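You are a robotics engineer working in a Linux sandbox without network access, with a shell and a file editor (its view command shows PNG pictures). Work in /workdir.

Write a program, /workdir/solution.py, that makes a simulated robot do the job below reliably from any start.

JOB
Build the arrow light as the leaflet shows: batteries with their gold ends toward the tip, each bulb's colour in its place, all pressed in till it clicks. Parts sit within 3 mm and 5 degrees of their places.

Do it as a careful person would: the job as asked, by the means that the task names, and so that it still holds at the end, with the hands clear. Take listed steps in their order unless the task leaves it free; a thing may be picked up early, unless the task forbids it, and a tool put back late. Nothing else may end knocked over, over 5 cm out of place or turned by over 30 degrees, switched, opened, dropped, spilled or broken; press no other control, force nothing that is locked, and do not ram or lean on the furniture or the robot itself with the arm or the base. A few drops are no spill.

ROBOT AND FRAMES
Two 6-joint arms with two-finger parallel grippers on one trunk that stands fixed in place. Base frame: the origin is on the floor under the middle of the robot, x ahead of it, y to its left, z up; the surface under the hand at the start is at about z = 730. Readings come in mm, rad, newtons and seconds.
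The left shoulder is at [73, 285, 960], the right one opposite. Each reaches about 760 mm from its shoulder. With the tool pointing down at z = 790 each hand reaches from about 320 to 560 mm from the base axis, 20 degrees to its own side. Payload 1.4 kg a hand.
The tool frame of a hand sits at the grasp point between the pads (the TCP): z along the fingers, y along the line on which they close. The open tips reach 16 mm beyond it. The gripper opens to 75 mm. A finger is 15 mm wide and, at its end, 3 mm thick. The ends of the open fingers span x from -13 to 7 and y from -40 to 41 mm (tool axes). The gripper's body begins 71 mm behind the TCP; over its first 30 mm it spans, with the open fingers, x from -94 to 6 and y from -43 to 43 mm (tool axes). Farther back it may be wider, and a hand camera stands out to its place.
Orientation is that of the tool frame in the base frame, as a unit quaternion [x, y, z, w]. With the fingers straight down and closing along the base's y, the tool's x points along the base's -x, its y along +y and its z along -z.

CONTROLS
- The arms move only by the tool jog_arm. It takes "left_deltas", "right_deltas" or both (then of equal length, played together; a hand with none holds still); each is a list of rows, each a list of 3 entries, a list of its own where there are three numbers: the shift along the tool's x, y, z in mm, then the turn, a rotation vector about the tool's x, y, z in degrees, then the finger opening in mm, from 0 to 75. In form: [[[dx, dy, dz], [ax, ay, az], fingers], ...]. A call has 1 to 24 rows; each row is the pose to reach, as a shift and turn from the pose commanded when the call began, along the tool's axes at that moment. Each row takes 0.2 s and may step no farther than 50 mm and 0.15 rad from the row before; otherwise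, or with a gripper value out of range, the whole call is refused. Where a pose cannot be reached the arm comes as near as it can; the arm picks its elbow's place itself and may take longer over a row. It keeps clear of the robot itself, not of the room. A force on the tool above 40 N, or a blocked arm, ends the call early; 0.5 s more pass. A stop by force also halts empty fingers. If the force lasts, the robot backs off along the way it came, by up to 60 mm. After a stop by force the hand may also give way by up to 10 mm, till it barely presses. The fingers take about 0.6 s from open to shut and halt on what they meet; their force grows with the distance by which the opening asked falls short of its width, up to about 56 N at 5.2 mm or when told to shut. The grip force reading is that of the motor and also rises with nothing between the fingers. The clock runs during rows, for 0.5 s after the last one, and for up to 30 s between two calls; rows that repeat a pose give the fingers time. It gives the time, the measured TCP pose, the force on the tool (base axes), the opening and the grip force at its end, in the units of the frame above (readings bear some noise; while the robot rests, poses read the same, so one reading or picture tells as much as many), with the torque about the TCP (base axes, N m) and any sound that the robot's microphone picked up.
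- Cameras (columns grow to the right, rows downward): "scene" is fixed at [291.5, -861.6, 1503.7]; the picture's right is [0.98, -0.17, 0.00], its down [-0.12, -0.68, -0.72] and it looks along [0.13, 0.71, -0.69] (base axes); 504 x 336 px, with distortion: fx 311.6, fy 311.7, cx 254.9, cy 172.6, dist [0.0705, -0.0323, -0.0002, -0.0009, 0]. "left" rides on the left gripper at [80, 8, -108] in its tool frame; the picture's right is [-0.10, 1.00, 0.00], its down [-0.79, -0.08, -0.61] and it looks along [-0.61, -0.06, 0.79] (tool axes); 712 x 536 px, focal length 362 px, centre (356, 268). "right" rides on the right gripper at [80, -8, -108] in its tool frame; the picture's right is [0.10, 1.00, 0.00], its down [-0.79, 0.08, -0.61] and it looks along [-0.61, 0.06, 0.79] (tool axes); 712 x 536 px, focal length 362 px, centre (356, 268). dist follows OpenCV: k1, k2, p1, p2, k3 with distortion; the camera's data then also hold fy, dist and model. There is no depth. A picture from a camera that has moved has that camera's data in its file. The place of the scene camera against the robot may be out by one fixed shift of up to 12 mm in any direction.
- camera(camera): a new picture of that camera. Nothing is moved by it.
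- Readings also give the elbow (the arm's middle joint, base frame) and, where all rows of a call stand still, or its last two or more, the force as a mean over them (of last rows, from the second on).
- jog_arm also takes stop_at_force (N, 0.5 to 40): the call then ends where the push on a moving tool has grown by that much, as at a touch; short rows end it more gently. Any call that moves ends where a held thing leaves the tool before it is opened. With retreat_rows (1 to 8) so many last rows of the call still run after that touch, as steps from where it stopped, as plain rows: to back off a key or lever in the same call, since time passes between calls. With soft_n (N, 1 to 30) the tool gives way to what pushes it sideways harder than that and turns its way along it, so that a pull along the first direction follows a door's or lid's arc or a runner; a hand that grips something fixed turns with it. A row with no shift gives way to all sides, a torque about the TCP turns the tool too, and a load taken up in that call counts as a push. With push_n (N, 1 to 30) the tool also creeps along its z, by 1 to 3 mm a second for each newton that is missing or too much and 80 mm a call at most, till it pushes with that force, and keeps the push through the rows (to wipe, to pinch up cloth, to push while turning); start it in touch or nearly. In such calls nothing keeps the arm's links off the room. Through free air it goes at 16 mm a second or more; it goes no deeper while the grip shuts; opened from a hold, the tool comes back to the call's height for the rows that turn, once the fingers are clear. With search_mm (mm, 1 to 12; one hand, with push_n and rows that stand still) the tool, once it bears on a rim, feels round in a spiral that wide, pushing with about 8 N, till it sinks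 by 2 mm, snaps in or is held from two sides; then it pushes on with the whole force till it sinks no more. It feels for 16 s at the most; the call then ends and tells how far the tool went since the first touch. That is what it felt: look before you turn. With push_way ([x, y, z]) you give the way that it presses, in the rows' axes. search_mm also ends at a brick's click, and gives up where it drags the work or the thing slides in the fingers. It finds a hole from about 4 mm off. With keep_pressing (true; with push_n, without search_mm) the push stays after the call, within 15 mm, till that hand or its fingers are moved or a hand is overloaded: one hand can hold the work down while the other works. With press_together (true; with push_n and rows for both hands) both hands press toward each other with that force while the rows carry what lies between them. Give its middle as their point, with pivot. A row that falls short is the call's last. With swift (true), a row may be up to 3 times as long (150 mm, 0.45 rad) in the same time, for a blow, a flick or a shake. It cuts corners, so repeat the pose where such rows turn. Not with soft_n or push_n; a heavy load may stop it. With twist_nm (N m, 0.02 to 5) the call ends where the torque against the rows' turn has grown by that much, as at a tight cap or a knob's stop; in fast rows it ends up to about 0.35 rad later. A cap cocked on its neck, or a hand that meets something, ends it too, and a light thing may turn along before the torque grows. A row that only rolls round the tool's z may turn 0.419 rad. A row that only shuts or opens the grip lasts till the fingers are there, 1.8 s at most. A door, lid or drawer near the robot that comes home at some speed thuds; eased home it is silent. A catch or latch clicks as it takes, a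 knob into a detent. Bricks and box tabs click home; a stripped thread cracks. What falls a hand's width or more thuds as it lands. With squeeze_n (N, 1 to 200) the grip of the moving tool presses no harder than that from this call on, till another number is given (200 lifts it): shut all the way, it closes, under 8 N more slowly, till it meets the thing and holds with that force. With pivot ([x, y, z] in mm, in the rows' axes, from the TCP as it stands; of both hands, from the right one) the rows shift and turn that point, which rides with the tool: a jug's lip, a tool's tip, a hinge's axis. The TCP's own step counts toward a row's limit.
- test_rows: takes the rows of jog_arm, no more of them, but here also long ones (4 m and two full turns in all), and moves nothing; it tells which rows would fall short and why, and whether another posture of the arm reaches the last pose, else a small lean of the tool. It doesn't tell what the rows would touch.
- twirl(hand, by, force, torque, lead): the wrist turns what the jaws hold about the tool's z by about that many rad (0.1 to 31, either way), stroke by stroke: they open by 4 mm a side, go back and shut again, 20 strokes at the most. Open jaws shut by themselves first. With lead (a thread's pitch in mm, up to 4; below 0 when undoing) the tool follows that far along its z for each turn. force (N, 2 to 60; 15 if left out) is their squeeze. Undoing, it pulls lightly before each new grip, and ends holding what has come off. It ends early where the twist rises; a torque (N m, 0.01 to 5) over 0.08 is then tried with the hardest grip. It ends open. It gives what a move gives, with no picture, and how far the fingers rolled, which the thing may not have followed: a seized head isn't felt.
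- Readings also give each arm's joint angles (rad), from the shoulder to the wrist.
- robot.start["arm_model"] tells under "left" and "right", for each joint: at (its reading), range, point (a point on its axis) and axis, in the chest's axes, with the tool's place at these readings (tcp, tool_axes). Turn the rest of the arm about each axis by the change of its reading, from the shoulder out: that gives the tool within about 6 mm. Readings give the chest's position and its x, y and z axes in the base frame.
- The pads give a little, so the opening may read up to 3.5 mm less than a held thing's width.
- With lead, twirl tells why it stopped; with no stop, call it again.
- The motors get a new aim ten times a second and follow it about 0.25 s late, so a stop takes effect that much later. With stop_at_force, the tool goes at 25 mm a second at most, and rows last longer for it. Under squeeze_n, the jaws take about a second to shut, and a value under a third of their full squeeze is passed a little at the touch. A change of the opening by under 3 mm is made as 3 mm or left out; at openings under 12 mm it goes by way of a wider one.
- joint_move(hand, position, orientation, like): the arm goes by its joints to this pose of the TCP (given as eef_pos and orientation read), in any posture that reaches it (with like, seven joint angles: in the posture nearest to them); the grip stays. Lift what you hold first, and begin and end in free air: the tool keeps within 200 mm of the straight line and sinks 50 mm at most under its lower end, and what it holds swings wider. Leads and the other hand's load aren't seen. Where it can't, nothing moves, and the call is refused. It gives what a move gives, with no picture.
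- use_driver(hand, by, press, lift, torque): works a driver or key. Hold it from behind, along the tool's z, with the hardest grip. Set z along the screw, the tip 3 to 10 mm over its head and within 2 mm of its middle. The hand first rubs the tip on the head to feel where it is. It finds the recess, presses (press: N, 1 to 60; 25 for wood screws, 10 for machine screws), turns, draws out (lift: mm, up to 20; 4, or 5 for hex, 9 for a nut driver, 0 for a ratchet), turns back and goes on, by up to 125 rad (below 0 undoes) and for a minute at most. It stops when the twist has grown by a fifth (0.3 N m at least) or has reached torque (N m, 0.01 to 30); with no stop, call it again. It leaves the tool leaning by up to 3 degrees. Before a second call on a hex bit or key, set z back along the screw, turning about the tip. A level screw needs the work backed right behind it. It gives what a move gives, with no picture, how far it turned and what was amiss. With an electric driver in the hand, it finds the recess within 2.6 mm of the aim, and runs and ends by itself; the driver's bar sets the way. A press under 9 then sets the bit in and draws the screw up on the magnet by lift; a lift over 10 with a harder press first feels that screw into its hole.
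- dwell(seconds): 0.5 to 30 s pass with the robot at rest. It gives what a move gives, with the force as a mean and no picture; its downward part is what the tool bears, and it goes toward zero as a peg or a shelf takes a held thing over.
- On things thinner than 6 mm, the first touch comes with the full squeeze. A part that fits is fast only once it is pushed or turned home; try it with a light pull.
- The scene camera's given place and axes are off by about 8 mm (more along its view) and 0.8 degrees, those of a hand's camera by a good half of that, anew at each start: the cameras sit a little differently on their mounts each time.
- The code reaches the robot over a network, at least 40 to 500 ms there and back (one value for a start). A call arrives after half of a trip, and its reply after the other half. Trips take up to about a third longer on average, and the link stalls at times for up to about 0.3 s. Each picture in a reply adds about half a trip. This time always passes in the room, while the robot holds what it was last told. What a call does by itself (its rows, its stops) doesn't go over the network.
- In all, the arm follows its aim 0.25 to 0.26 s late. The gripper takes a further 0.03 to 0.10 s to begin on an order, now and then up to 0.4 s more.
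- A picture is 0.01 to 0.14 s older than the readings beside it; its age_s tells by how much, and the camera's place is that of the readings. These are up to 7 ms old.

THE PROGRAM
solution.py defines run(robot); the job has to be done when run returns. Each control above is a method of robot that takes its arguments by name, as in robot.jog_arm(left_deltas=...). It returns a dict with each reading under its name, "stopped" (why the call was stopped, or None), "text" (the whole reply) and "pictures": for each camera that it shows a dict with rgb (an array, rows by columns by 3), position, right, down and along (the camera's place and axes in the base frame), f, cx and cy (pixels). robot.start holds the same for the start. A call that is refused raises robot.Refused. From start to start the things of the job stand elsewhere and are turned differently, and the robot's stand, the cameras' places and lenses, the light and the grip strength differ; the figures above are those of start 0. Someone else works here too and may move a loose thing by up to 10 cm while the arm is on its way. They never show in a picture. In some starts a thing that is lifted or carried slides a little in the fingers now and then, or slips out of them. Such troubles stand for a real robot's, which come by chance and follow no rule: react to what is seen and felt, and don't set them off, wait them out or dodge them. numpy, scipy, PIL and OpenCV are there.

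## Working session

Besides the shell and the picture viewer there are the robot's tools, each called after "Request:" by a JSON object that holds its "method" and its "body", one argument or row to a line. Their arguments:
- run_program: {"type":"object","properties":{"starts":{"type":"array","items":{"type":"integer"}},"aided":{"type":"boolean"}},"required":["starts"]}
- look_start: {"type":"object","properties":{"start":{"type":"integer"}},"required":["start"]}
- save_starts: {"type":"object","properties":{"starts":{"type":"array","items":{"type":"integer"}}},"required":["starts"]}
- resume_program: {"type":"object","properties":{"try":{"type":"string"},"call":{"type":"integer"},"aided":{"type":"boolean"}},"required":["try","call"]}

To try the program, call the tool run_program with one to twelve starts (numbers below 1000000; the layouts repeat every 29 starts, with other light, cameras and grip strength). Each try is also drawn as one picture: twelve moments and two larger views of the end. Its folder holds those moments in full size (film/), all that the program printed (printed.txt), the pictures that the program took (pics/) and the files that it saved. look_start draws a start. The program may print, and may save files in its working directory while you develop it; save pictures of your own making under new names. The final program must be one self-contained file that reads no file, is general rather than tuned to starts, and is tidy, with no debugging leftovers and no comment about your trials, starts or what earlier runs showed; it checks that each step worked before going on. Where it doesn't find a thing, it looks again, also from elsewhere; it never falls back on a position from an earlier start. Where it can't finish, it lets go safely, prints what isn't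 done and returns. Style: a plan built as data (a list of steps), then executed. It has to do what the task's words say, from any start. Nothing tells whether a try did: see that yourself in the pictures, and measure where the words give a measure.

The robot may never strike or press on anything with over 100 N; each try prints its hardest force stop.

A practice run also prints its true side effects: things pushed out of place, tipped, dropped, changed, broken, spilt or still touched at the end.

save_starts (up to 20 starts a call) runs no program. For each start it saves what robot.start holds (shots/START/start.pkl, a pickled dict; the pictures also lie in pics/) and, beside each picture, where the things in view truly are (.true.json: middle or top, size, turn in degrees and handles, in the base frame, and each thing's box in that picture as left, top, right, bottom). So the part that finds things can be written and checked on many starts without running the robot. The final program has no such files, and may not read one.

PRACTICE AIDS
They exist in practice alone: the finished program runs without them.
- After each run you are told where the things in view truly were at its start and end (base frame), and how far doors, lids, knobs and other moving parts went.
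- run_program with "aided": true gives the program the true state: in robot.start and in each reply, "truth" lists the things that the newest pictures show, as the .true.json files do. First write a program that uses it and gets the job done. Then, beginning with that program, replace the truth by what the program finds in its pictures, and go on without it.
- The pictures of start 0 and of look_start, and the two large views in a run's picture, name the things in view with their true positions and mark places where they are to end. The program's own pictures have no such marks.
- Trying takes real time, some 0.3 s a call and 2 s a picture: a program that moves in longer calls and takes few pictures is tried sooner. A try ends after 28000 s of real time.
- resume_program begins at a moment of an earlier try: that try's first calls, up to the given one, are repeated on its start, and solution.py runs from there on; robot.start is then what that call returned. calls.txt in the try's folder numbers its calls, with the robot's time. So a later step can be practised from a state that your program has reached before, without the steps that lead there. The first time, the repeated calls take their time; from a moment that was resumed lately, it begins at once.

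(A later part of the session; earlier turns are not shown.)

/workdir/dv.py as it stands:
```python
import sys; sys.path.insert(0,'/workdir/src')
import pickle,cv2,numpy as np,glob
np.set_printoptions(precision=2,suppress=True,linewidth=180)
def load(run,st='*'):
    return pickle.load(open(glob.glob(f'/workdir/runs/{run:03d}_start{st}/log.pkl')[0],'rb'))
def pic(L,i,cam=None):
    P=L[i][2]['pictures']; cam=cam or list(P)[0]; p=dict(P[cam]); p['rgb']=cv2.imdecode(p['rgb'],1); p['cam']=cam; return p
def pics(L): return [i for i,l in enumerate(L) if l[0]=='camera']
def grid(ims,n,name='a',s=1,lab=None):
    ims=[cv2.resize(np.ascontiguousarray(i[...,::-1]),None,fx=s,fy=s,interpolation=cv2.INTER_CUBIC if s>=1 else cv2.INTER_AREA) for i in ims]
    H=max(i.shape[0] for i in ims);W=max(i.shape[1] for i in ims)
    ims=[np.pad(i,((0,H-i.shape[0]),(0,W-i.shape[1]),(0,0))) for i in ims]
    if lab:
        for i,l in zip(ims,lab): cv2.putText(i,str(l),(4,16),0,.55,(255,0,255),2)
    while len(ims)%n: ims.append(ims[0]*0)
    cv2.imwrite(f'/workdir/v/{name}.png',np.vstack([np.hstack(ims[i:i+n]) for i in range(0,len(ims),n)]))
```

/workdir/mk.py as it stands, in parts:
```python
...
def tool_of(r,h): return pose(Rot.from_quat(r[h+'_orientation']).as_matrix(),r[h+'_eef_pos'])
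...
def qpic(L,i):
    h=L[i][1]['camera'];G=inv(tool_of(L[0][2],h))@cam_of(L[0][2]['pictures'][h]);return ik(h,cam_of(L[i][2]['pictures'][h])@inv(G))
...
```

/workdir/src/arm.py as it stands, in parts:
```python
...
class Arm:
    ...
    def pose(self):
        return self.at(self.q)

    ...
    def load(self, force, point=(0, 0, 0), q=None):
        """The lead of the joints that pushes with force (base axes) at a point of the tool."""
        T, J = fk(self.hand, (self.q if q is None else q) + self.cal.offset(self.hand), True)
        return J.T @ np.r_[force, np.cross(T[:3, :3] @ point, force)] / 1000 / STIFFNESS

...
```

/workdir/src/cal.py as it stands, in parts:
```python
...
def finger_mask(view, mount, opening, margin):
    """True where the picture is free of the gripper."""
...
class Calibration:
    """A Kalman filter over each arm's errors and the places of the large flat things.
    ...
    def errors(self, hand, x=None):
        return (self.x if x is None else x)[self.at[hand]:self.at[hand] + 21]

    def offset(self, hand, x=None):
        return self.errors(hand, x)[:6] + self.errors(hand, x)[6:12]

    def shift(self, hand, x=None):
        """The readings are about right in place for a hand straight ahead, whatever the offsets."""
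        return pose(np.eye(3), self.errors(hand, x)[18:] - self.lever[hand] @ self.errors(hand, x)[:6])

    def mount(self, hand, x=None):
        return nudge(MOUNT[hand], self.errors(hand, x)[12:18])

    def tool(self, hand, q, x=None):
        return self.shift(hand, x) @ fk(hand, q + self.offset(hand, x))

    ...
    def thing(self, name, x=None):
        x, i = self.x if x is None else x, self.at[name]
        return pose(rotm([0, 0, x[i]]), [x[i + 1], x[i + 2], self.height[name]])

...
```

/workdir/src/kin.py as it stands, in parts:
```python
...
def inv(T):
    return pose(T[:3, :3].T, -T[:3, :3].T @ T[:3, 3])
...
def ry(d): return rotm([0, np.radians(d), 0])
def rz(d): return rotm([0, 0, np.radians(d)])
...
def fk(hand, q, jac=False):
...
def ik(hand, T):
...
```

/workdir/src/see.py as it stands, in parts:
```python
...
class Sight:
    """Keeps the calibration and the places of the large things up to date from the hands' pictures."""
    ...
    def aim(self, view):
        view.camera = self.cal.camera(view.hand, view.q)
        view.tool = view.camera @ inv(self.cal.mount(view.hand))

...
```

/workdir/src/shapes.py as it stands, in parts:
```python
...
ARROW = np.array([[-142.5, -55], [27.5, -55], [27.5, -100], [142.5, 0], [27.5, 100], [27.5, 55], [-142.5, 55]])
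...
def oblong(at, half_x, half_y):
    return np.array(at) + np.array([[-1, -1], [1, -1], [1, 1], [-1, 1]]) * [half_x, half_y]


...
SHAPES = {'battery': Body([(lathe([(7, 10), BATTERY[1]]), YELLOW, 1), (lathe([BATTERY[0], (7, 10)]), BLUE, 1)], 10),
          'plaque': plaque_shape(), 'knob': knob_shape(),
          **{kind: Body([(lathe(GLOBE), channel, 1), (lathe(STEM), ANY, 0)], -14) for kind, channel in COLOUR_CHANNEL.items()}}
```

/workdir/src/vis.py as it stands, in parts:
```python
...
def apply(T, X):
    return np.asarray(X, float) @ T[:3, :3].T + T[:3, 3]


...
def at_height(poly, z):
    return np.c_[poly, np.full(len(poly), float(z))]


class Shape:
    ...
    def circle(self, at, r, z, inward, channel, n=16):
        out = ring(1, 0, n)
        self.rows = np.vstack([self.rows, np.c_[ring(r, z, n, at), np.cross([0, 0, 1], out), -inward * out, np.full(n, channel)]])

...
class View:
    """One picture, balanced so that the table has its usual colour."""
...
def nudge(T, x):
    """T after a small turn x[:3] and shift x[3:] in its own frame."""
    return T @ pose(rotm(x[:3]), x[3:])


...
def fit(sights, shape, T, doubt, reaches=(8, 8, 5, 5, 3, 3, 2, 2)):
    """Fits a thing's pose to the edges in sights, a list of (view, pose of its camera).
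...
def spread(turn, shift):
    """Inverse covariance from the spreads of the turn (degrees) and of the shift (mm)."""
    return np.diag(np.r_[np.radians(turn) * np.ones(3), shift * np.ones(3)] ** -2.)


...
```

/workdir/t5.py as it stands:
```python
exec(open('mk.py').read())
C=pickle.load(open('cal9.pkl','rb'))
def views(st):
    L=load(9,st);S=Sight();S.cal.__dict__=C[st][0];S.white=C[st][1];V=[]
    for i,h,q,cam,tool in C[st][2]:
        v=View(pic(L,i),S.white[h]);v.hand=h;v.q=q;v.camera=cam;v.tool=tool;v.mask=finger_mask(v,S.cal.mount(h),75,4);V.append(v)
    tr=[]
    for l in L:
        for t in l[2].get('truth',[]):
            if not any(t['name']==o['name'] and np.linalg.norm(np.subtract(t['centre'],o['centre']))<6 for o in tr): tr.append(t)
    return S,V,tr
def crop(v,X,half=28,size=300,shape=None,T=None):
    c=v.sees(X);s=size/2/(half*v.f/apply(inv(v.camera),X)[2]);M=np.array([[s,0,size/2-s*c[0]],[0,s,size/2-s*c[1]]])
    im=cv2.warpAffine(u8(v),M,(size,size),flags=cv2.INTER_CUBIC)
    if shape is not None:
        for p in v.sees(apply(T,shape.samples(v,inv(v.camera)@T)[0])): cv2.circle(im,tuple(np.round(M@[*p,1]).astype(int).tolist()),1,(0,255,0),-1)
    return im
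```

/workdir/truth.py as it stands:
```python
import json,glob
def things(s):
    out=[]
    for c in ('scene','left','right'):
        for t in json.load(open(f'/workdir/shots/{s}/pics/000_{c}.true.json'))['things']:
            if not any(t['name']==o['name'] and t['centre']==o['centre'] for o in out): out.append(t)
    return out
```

View /workdir/v/a.png

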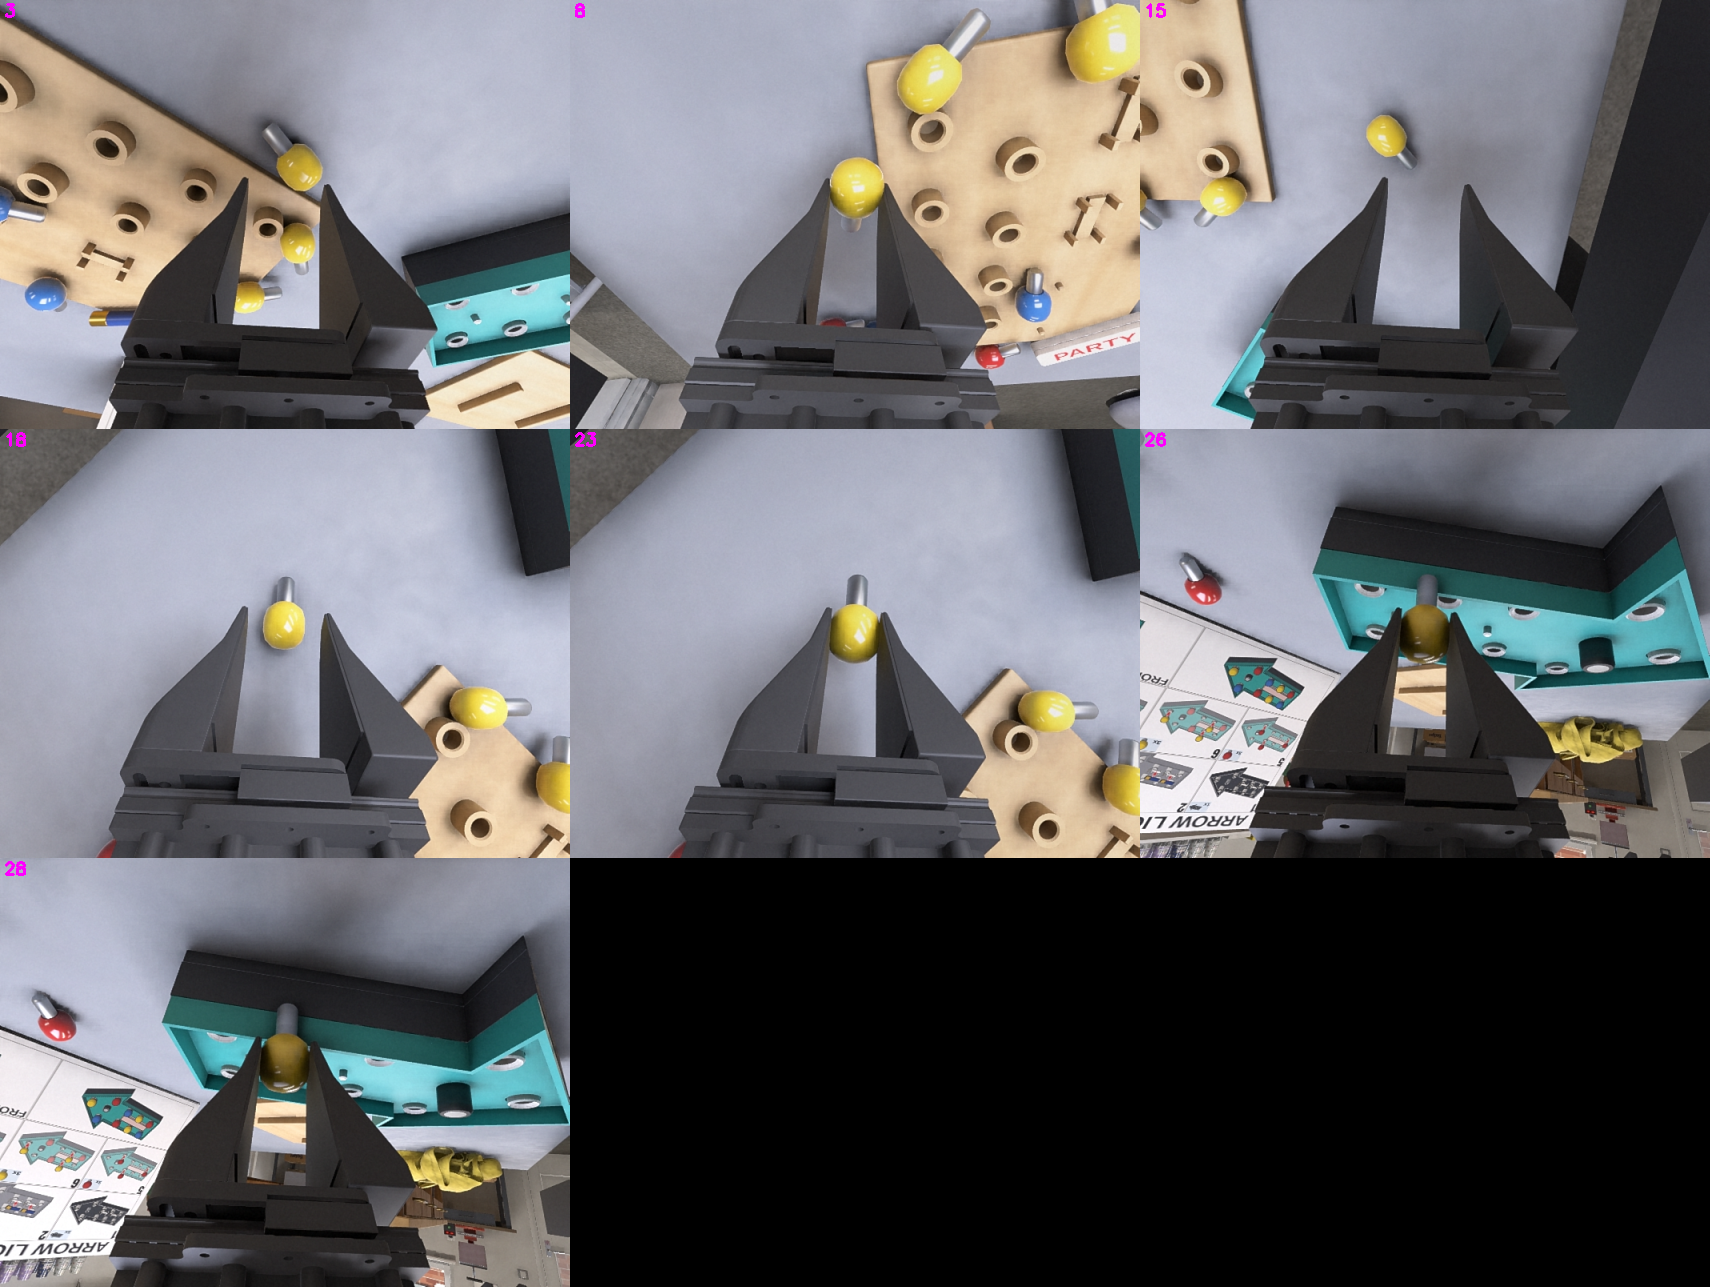

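```bash
cd /workdir && cat mk.py; cat jl.py; python3 -c "
exec(open('mk.py').read())
L=load(24)
for i,l in enumerate(L):
    if l[0] in('note','start'): continue
    r=l[2]
    print(i,l[0],len(l[1].get('right_deltas',[])),r.get('clock'),r.get('right_eef_pos'),r.get('right_ft_force'),np.array(r.get('right_joint angles',[])),[x for x in r['text'].split('\n') if not x.startswith(('left','right','chest','clock'))] )
"
```

```text
import sys,os
exec(''.join(open(f'/workdir/src/{n}.py').read()+'\n' for n in ('kin','vis','shapes','cal','arm','see','parts','plan','job') if os.path.exists(f'/workdir/src/{n}.py')))
from dv import *
def draw(v,shape,T,im=None,s=2,col=(255,0,0)):
    if im is None: im=cv2.resize(np.clip(v.im,0,255).astype(np.uint8),None,fx=s,fy=s,interpolation=cv2.INTER_CUBIC)
    P=shape.samples(v,T)[0]
    for p in v.pixels(apply(T,P)): cv2.circle(im,tuple(np.round((p+.5)*s-.5).astype(int).tolist()),1,col,-1)
    return im
def rough_mask(v):
    m=np.ones(v.mask.shape,np.uint8)
    cv2.fillPoly(m,[np.array([[250,215],[275,240],[280,400],[445,400],[430,200],[470,200],[680,400],[712,536],[0,536],[60,400]])],0); v.mask=m>0
def shapefit(make,g,views,Ts,rounds=(5,4,3,2,2,2),fix=()):
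    # joint fit of shape parameters and poses; make(g) must keep the number of rows
    names=[k for k in g if k not in fix]
    for reach in rounds:
        S=make(g); D=[]
        for k in names:
            h=dict(g);h[k]+=.01;D.append((make(h).rows[:,:3]-S.rows[:,:3])/.01)
        D=np.array(D);n=len(names);N=n+6*len(views);H=np.eye(N)*1e-2;b=np.zeros(N);rs=[]
        for i,(v,T) in enumerate(zip(views,Ts)):
            P,normal,signed,ch=S.samples(v,T);idx=[np.argmin(np.abs(S.rows[:,:3]-p).sum(1)) for p in P]
            X=apply(T,P);off,st=v.edges(v.pixels(X),normal,signed,ch,reach)
            grad=np.c_[normal,-(normal*X[:,:2]).sum(1)/X[:,2]]*(v.f/X[:,2:])@T[:3,:3]
            J=np.zeros((len(P),N));J[:,:n]=np.einsum('knj,nj->nk',D[:,idx],grad);J[:,n+6*i:n+6*i+6]=np.c_[np.cross(P,grad),grad]
            w=np.minimum(st/12,1)/(1+(off/(.3*reach))**2)**2
            H+=(J.T*w)@J;b+=(J.T*w)@off;rs.append(off[st>0])
        x=np.linalg.solve(H,b)*1.2
        for k,d in zip(names,x): g[k]+=d
        Ts=[nudge(T,x[n+6*i:n+6*i+6]) for i,T in enumerate(Ts)]
    print('mad',[round(float(np.median(np.abs(r))),2) for r in rs]);print({k:round(float(x),2) for k,x in g.items()})
    return g,Ts

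def tool_of(r,h): return pose(Rot.from_quat(r[h+'_orientation']).as_matrix(),r[h+'_eef_pos'])
def cam_of(p): return pose(Rot.from_matrix(np.array([p['right'],p['down'],p['along']]).T).as_matrix(),p['position'])
def qpic(L,i):
    h=L[i][1]['camera'];G=inv(tool_of(L[0][2],h))@cam_of(L[0][2]['pictures'][h]);return ik(h,cam_of(L[i][2]['pictures'][h])@inv(G))
TN={'case':'arrow light case','face':'teal arrow face','board':'bulb board'}
def shot(L,i):
    h=L[i][1]['camera'];j=max(k for k in range(i) if h+'_gripper_width' in L[k][2]);return pic(L,i),qpic(L,i),L[j][2][h+'_gripper_width']
PAL={'red':(255,0,0),'yellow':(255,255,0),'blue':(0,160,255),'navy':(0,0,200),'gold':(255,128,0),'teal':(0,200,160),'wood':(160,130,90),'dark':(0,0,0),'white':(255,255,255)}
def classmap(v):
    o=np.full(v.im.shape,110,np.uint8)
    for c in PAL: o[v.colour(c)]=PAL[c]
    return o
def u8(v): return np.clip(v.im,0,255).astype(np.uint8)
exec(open('mk.py').read())
def joints_log(L,h,lo,hi):
    aim=None;n=0
    for i,(nm,k,r) in enumerate(L):
        if nm in('start','note'): continue
        n+=1
        if nm=='joint_move' and k['hand']==h: aim=pose(Rot.from_quat(k['orientation']).as_matrix(),k['position'])
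        if nm=='jog_arm' and h+'_deltas' in k:
            d=k[h+'_deltas'][-1];aim=nudge(aim,np.r_[np.radians(d[1]),d[0]])
        if lo<=n<=hi:
            if nm=='camera': q=qpic(L,i)
            else: q=ik(h,tool_of(r,h))
            qa=ik(h,aim);print(n,nm[:3],len(k.get(h+'_deltas',[])),'aim',((qa*1000)%1000).round(1),'q',((q*1000)%1000).round(1),'lead',((qa-q)*1000).round(1))
if __name__=='__main__':
    np.set_printoptions(precision=1)
    joints_log(load(int(sys.argv[1]),sys.argv[2]),sys.argv[3],int(sys.argv[4]),int(sys.argv[5]))
1 jog_arm 0 362.3 [219.0, -496.4, 962.5] [0.2, -0.6, 0.6] [-0.88 -0.01  0.    1.89  1.15  1.55 -0.09] []
2 jog_arm 16 366.6 [377.8, -307.0, 801.2] [-0.3, -0.7, 1.3] [ 0.02  0.44  0.    2.03  0.57  1.54 -0.42] []
3 camera 0 None None None [] ['taken']
4 jog_arm 24 373.9 [386.8, -309.0, 773.7] [1.0, -0.8, -1.4] [-0.17  0.42  0.    2.24  0.4   1.56  1.74] []
5 jog_arm 5 375.9 [386.5, -308.8, 759.5] [-2.9, -2.2, 14.2] [-0.17  0.47  0.    2.24  0.34  1.55  1.74] []
6 jog_arm 6 378.6 [390.9, -309.9, 759.5] [-2.8, -2.5, 13.5] [-0.17  0.47  0.    2.25  0.32  1.55  1.75] []
7 jog_arm 5 380.6 [391.2, -309.0, 800.2] [-0.4, -0.1, -1.7] [-0.17  0.35  0.    2.21  0.48  1.55  1.75] []
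8 camera 0 None None None [] ['taken']
9 jog_arm 24 387.3 [270.5, -313.2, 830.0] [2.2, -0.3, -0.1] [ 0.08 -0.03  0.    2.49  0.58  1.55 -0.85] []
10 jog_arm 8 389.9 [275.4, -312.6, 780.7] [1.0, -0.5, 0.7] [ 0.13  0.1   0.    2.63  0.31  1.55 -1.35] []
11 jog_arm 5 392.0 [270.1, -312.9, 757.1] [-2.1, 1.4, 17.3] [ 0.13  0.21  0.    2.66  0.2   1.55 -1.34] []
12 jog_arm 3 393.8 [269.6, -312.9, 750.1] [-0.6, 0.0, 7.3] [ 0.13  0.24  0.    2.67  0.15  1.55 -1.34] []
13 jog_arm 3 395.5 [281.0, -310.9, 793.8] [-0.8, -0.6, -1.7] [ 0.13  0.05  0.    2.61  0.36  1.55 -1.34] []
14 jog_arm 7 398.0 [269.9, -277.8, 838.9] [-0.3, -1.6, 0.3] [ 0.44  0.04  0.    2.44  0.69  1.78 -0.97] []
15 camera 0 None None None [] ['taken']
16 jog_arm 24 405.0 [293.8, -319.1, 813.6] [-0.7, 1.1, -0.3] [-0.3   0.63  0.    1.91  1.04  1.34  0.3 ] []
17 jog_arm 6 407.2 [304.0, -327.4, 779.0] [0.2, -0.6, 1.3] [-0.4   0.79  0.    1.85  1.    1.27  0.48] []
18 camera 0 None None None [] ['taken']
19 jog_arm 3 409.8 [300.5, -326.7, 758.6] [0.3, -0.6, 0.6] [-0.4   0.85  0.    1.85  0.95  1.27  0.47] []
20 jog_arm 5 411.9 [294.4, -324.5, 745.1] [-4.2, 0.4, 9.0] [-0.4   0.9   0.    1.85  0.93  1.27  0.47] []
21 jog_arm 6 414.4 [294.9, -324.5, 742.4] [0.5, -0.2, 6.1] [-0.4   0.91  0.    1.85  0.92  1.26  0.47] []
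22 jog_arm 4 416.2 [302.6, -326.6, 781.6] [1.6, -0.5, -1.2] [-0.4   0.78  0.    1.86  1.    1.26  0.47] []
23 camera 0 None None None [] ['taken']
24 jog_arm 24 422.9 [340.6, -120.6, 835.1] [1.8, 0.1, -0.8] [ 0.52  0.09  0.    2.43  0.03  1.4  -0.28] []
25 jog_arm 2 424.4 [335.1, -116.3, 835.6] [1.2, -0.6, -0.2] [ 0.56  0.07  0.    2.46  0.    1.42 -0.32] []
26 camera 0 None None None [] ['taken']
27 jog_arm 8 428.4 [330.7, -115.9, 820.3] [-6.5, -7.7, 16.2] [ 0.56  0.09  0.    2.54 -0.13  1.42 -0.31] []
28 camera 0 None None None [] ['taken']
29 jog_arm 11 433.4 [328.4, -116.5, 821.1] [-3.0, -2.5, 8.3] [ 0.6   0.07  0.    2.59 -0.21  1.49 -0.29] ['stops so far: 1, the hardest at 43 N', 'stopped in row 9 (right hand): the force on the tool passed its limit at 43 N (the readings are from after the stop); the commanded pose is now the measured one']
```

View /workdir/runs/024_start0/film.png

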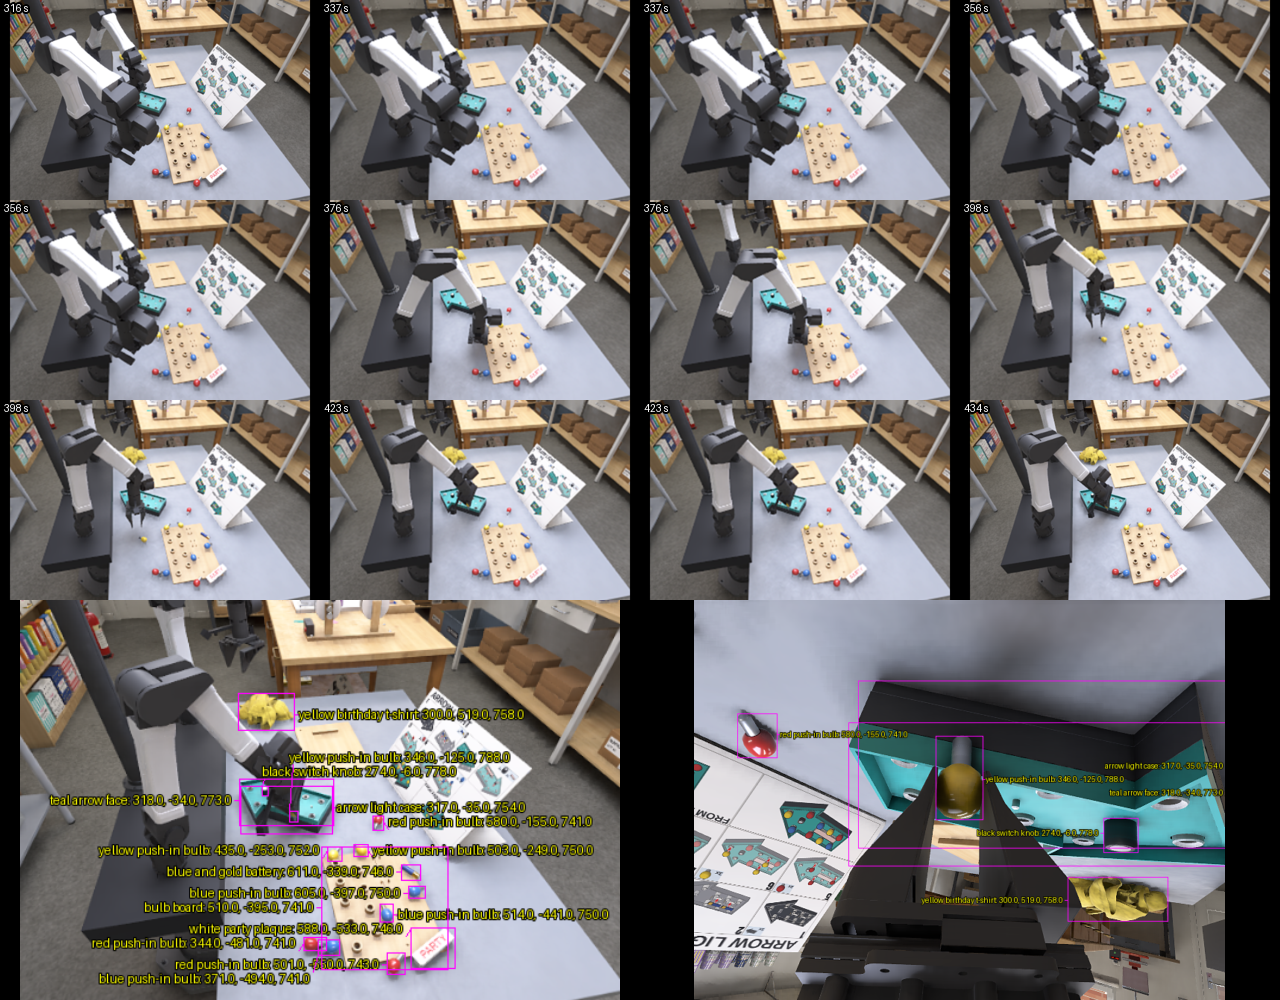

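```bash
cd /workdir && cat > t7.py <<'E'
exec(open('mk.py').read())
d=pickle.load(open('runs/024_start0/c13.pkl','rb'));cal=Calibration();cal.__dict__=d['cal'];A=d['arms']['right'];G=d['more']['G']
C=cal.thing('case');print(C[:3,3],np.degrees(np.arctan2(C[1,0],C[0,0])))
for n in('q','aim'):
    T=cal.tool('right',A[n]);print(n,A[n],T[:3,3],apply(inv(C),(T@G)[:3,3]),(T@G)[:3,2])
print(np.degrees(cal.offset('right')),cal.errors('right')[18:],cal.shift('right')[:3,3])
d=pickle.load(open('runs/024_start0/c12.pkl','rb'));cal=Calibration();cal.__dict__=d['cal']
C=cal.thing('case');print(C[:3,3],np.degrees(np.arctan2(C[1,0],C[0,0])));print(np.degrees(cal.offset('right')),cal.errors('right')[18:],cal.shift('right')[:3,3])
E
python3 t7.py; cat runs/024_start0/calls.txt | tail -32 | cut -c1-150
```

```text
[318.67 -34.11 730.  ] 146.31021030368154
q [ 0.56  0.09  2.54 -0.14  1.42 -0.31] [ 340.22 -131.39  800.77] [-72.29  61.28  65.9 ] [0.15 0.02 0.99]
aim [ 0.62  0.1   2.54 -0.23  1.4  -0.27] [ 344.88 -103.25  808.63] [-60.29  34.86  74.49] [ 0.1  -0.05  0.99]
[-0.4  -0.42  1.62  5.85  1.3  -5.23] [-0.19  0.57 -0.82] [31.37  9.38 -4.6 ]
[318.79 -34.57 730.  ] 146.41138078299207
[-0.22 -0.27  1.2   5.6   1.21 -5.05] [-0.21  0.49 -0.47] [30.43  9.15 -2.74]
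166 354.5 s jog_arm
167 355.7 s joint_move
168 356.2 s camera
169 362.3 s jog_arm
170 366.6 s jog_arm
171 367.1 s camera
172 373.9 s jog_arm
173 375.9 s jog_arm
174 378.6 s jog_arm
175 380.6 s jog_arm
176 381.1 s camera
177 387.3 s jog_arm
178 389.9 s jog_arm
179 392.0 s jog_arm
180 393.8 s jog_arm
181 395.5 s jog_arm
182 398.0 s jog_arm
183 398.6 s camera
184 405.0 s jog_arm
185 407.2 s jog_arm
186 407.8 s camera
187 409.8 s jog_arm
188 411.9 s jog_arm
189 414.4 s jog_arm
190 416.2 s jog_arm
191 416.7 s camera
192 422.9 s jog_arm
193 424.4 s jog_arm
194 424.9 s camera
195 428.4 s jog_arm
196 429.0 s camera
197 433.4 s jog_arm
```

```bash
cd /workdir && cat > t7.py <<'E'
exec(open('mk.py').read())
np.set_printoptions(precision=0)
d=pickle.load(open('runs/020_start0/c11.pkl','rb'));A=d['arms']['right'];print(A['sure'],A['aim']*1000,A['q']*1000)
L=load(24);aim=fk('right',A['aim']);h='right'
for i,(nm,k,r) in enumerate(L):
    if nm=='joint_move' and k['hand']==h: aim=pose(Rot.from_quat(k['orientation']).as_matrix(),k['position'])
    if nm=='jog_arm' and h+'_deltas' in k:
        d=k[h+'_deltas'][-1];aim=nudge(aim,np.r_[np.radians(d[1]),d[0]])
    if nm in('start','note'): continue
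    q=qpic(L,i) if nm=='camera' else ik(h,tool_of(r,h));qa=ik(h,aim)
    print(i+168,nm[:3],len(k.get(h+'_deltas',[])),'aim',qa*1000,'lead',(qa-q)*1000,'xyz',aim[:3,3]-fk(h,q)[:3,3],r.get('right_ft_force'))
E
python3 t7.py
```

```text
True [-880.  -27. 1892. 1177. 1544. -100.] [-880.    2. 1877. 1148. 1558.  -92.]
169 jog 0 aim [-880.  -27. 1892. 1177. 1544. -100.] lead [  4. -20.   4.  27. -12.  -6.] xyz [-3.  8.  4.] [0.2, -0.6, 0.6]
170 jog 16 aim [  49.  432. 2048.  560. 1526. -416.] lead [ 32.  -8.  20.  -9. -11.   6.] xyz [-5. 12. -2.] [-0.3, -0.7, 1.3]Traceback (most recent call last):
  File "/workdir/t7.py", line 10, in <module>
    q=qpic(L,i) if nm=='camera' else ik(h,tool_of(r,h));qa=ik(h,aim)
      ~~~~^^^^^
  File "<string>", line 36, in qpic
KeyError: 'right'
```

```bash
cd /workdir && sed -i "s/q=qpic(L,i) if nm=='camera' else/q=ik(h,cam_of(r['pictures'][h])@inv(A['bracket'])) if nm=='camera' else/" t7.py && python3 t7.py
```

```text
True [-880.  -27. 1892. 1177. 1544. -100.] [-880.    2. 1877. 1148. 1558.  -92.]
169 jog 0 aim [-880.  -27. 1892. 1177. 1544. -100.] lead [  4. -20.   4.  27. -12.  -6.] xyz [-3.  8.  4.] [0.2, -0.6, 0.6]
170 jog 16 aim [  49.  432. 2048.  560. 1526. -416.] lead [ 32.  -8.  20.  -9. -11.   6.] xyz [-5. 12. -2.] [-0.3, -0.7, 1.3]
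171 cam 0 aim [  49.  432. 2048.  560. 1526. -416.] lead [32. -6. 19. -6. -8.  7.] xyz [-5. 12. -2.] None
172 jog 24 aim [-134.  354. 2266.  388. 1567. 1777.] lead [ 32. -69.  31.  -8.   8.  35.] xyz [ 3.  9. 15.] [1.0, -0.8, -1.4]
173 jog 5 aim [-134.  485. 2289.  274. 1533. 1777.] lead [ 34.  17.  42. -67. -22.  35.] xyz [ -4.  15. -10.] [-2.9, -2.2, 14.2]
174 jog 6 aim [-134.  485. 2289.  274. 1533. 1777.] lead [ 35.  15.  44. -49. -22.  33.] xyz [ -9.  16. -10.] [-2.8, -2.5, 13.5]
175 jog 5 aim [-134.  289. 2209.  524. 1533. 1777.] lead [ 33. -56.  -1.  45. -21.  32.] xyz [ 0. 14. 17.] [-0.4, -0.1, -1.7]
176 cam 0 aim [-134.  289. 2209.  524. 1533. 1777.] lead [ 30. -54.  -4.  42. -22.  28.] xyz [ 2. 13. 17.] None
177 jog 24 aim [ 125.  -90. 2501.  591. 1551. -860.] lead [ 46. -56.  14.   5.  -0.  -8.] xyz [ 1. 10.  8.] [2.2, -0.3, -0.1]
178 jog 8 aim [  177.    70.  2654.   317.  1550. -1332.] lead [ 50. -29.  19.   6.  -2.  19.] xyz [-5. 10.  2.] [1.0, -0.5, 0.7]
179 jog 5 aim [  177.   216.  2690.   135.  1533. -1304.] lead [ 47.   5.  32. -64. -21.  36.] xyz [-2. 13. -5.] [-2.1, 1.4, 17.3]
180 jog 3 aim [  177.   216.  2690.   135.  1533. -1304.] lead [ 45. -27.  19. -14. -23.  32.] xyz [-2. 13.  2.] [-0.6, 0.0, 7.3]
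181 jog 3 aim [  177.   -13.  2607.   421.  1533. -1304.] lead [ 44. -60.  -6.  59. -21.  34.] xyz [-4. 13. 11.] [-0.8, -0.6, -1.7]
182 jog 7 aim [ 492.   36. 2403.  749. 1793. -929.] lead [ 49.  -8. -32.  63.  14.  45.] xyz [-3.  8. 10.] [-0.3, -1.6, 0.3]
183 cam 0 aim [ 492.   36. 2403.  749. 1793. -929.] lead [ 46. -12. -25.  56.  12.  39.] xyz [-4.  7.  9.] None
184 jog 24 aim [-286.  618. 1913. 1074. 1298.  334.] lead [ 15.  -8.   7.  33. -39.  35.] xyz [-4. 13.  8.] [-0.7, 1.1, -0.3]
185 jog 6 aim [-380.  780. 1889.  975. 1237.  502.] lead [ 17. -12.  40. -25. -30.  20.] xyz [-4. 12. -0.] [0.2, -0.6, 1.3]
186 cam 0 aim [-380.  780. 1889.  975. 1237.  502.] lead [ 17. -11.  37. -22. -33.  20.] xyz [-3. 12.  0.] None
187 jog 3 aim [-375.  835. 1894.  917. 1245.  463.] lead [ 21. -14.  41. -28. -25.  -5.] xyz [-4. 11.  0.] [0.3, -0.6, 0.6]
188 jog 5 aim [-375.  915. 1883.  849. 1245.  491.] lead [ 25.  14.  31. -76. -22.  24.] xyz [  2.  10. -13.] [-4.2, 0.4, 9.0]
189 jog 6 aim [-375.  915. 1883.  849. 1245.  491.] lead [ 25.   6.  32. -68. -20.  23.] xyz [  2.  10. -10.] [0.5, -0.2, 6.1]
190 jog 4 aim [-375.  726. 1895. 1030. 1245.  491.] lead [ 23. -54.  36.  30. -17.  20.] xyz [-6. 12. 16.] [1.6, -0.5, -1.2]
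191 cam 0 aim [-375.  726. 1895. 1030. 1245.  491.] lead [ 22. -52.  32.  31. -19.  20.] xyz [-5. 12. 16.] None
192 jog 24 aim [ 559.   39. 2433.    8. 1421. -277.] lead [ 37. -51.   0. -23.  16.  -1.] xyz [ 4. 14. 18.] [1.8, 0.1, -0.8]
193 jog 2 aim [ 600.   18. 2462.  -49. 1427. -309.] lead [ 44. -51.  -1. -51.   3.  10.] xyz [ 6. 22. 22.] [1.2, -0.6, -0.2]
194 cam 0 aim [ 600.   18. 2462.  -49. 1427. -309.] lead [ 44. -46.  -8. -43.   5.   8.] xyz [ 6. 21. 22.] None
195 jog 8 aim [ 616.   95. 2544. -235. 1402. -274.] lead [ 55.   0.   4. -98. -18.  34.] xyz [ 2. 29. 11.] [-6.5, -7.7, 16.2]
196 cam 0 aim [ 616.   95. 2544. -235. 1402. -274.] lead [ 55.   2.   2. -96. -16.  34.] xyz [ 2. 29. 10.] None
197 jog 11 aim [ 675.  161. 2616. -410. 1529. -273.] lead [  75.   91.   25. -205.   36.   23.] xyz [ 3. 28. -9.] [-3.0, -2.5, 8.3]
```

```bash
cd /workdir && cat > lay.py <<'E'
exec(open('mk.py').read())
from truth import things
def px(X): X=np.asarray(X,float);return np.round(np.c_[(700-X[...,1].ravel())*.27,(800-X[...,0].ravel())*.27]).astype(np.int32)
ims=[]
for s in range(29):
    im=np.full((185,365,3),235,np.uint8)
    for t in things(s):
        T=pose(rz(t.get('yaw',0)),t['centre']);n=t['name']
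        if 'board' in n: cv2.polylines(im,[px(apply(T,at_height(oblong((0,0),t['size'][0]/2,t['size'][1]/2),0)))],True,(160,120,60),1)
        elif 'case' in n: cv2.fillPoly(im,[px(apply(T,at_height(ARROW,0)))],(60,60,60))
        elif 'face' in n: cv2.fillPoly(im,[px(apply(T,at_height(ARROW,0)))],(0,170,150))
        elif 'plaq' in n: cv2.fillPoly(im,[px(apply(T,at_height(oblong((0,0),52,14),0)))],(255,130,200))
        elif 'shirt' in n: cv2.circle(im,tuple(px(t['centre'])[0].tolist()),20,(220,200,0),1)
        else: cv2.circle(im,tuple(px(t['centre'])[0].tolist()),4,{'red':(255,0,0),'yel':(210,190,0),'blu':(0,100,255),'bla':(0,0,0)}.get(n[:3],(0,0,0)) if 'batt' not in n else (0,200,0),-1)
    cv2.polylines(im,[px(apply(pose(rz(146),[318,-35,0]),at_height(ARROW,0)))],True,(255,0,255),1)
    cv2.ellipse(im,tuple(px([60,-300,0])[0].tolist()),(140,140),0,0,360,(170,170,170),1)
    ims.append(im)
grid(ims,5,'a',1,list(range(29)))
E
python3 lay.py
```

```text
(no output)
```

View /workdir/v/a.png

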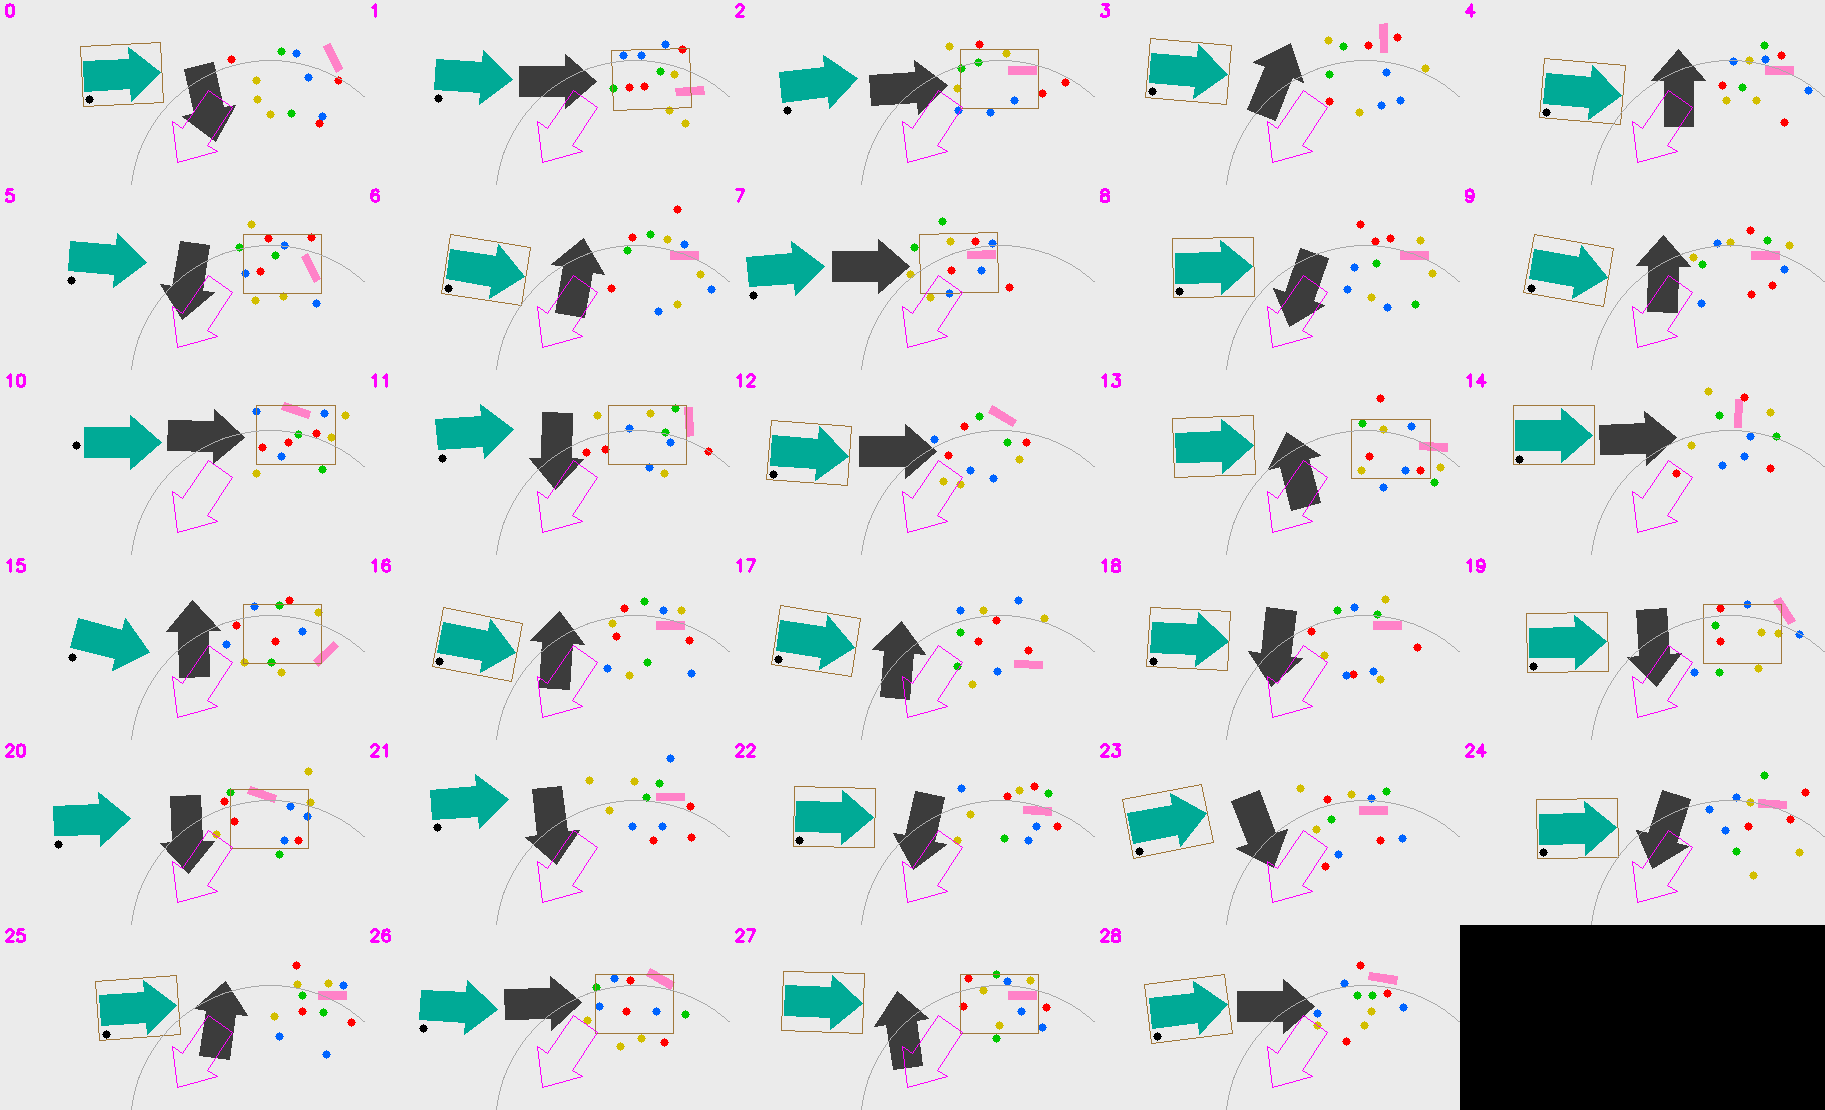

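```bash
cd /workdir && cat > t7.py <<'E'
exec(open('t5.py').read())
d=pickle.load(open('runs/024_start0/c13.pkl','rb'));S=Sight();S.cal.__dict__=d['cal'];S.white=d['white'];L=load(24)
ims=[]
for i,s,p in ((8,[-.96,0,.27],[6,0,10]),(23,[.52,0,.85],[-5,0,9]),(26,[.52,0,.85],[-5,0,9]),(28,[.52,0,.85],[-5,0,9])):
    v=View(pic(L,i),S.white['right']);v.camera=S.cal.mount('right');v.mask=finger_mask(v,v.camera,24.5,3)
    G=pose(ry(np.degrees(np.arctan2(-s[0],-s[2]))),p);R=np.kron(np.eye(2),G[:3,:3])
    T,sh,n,H=fit([(v,v.camera)],SHAPES['yellow'],G,R.T@spread(8,[3,.7,3])@R,(10,8,6,5,4,3,2,2))
    print(T[:3,3],-T[:3,2]*100,sh,n,np.sqrt(np.diag(R@np.linalg.inv(H+spread(30,50))@R.T))*[57,57,57,1,1,1]);ims.append(crop(v,T[:3,3]-8*T[:3,2],32,440,SHAPES['yellow'],T))
grid(ims,4)
E
python3 t7.py
```

```text
[ 4.57  0.1  11.25] [-96.45  -0.49  26.42] 0.8636363636363636 57 [7.57 0.97 2.1  0.51 0.14 0.97]
[-6.11  0.21 11.41] [54.66  0.13 83.74] 1.0 71 [5.99 1.09 9.9  0.56 0.23 0.73]
[-4.88 -0.01  9.09] [53.66  0.18 84.38] 0.9154929577464789 65 [ 6.03  1.07 10.    0.55  0.16  0.75]
[-4.82  0.02  8.92] [54.04  0.26 84.14] 1.0 68 [5.46 1.01 9.31 0.49 0.18 0.65]
```

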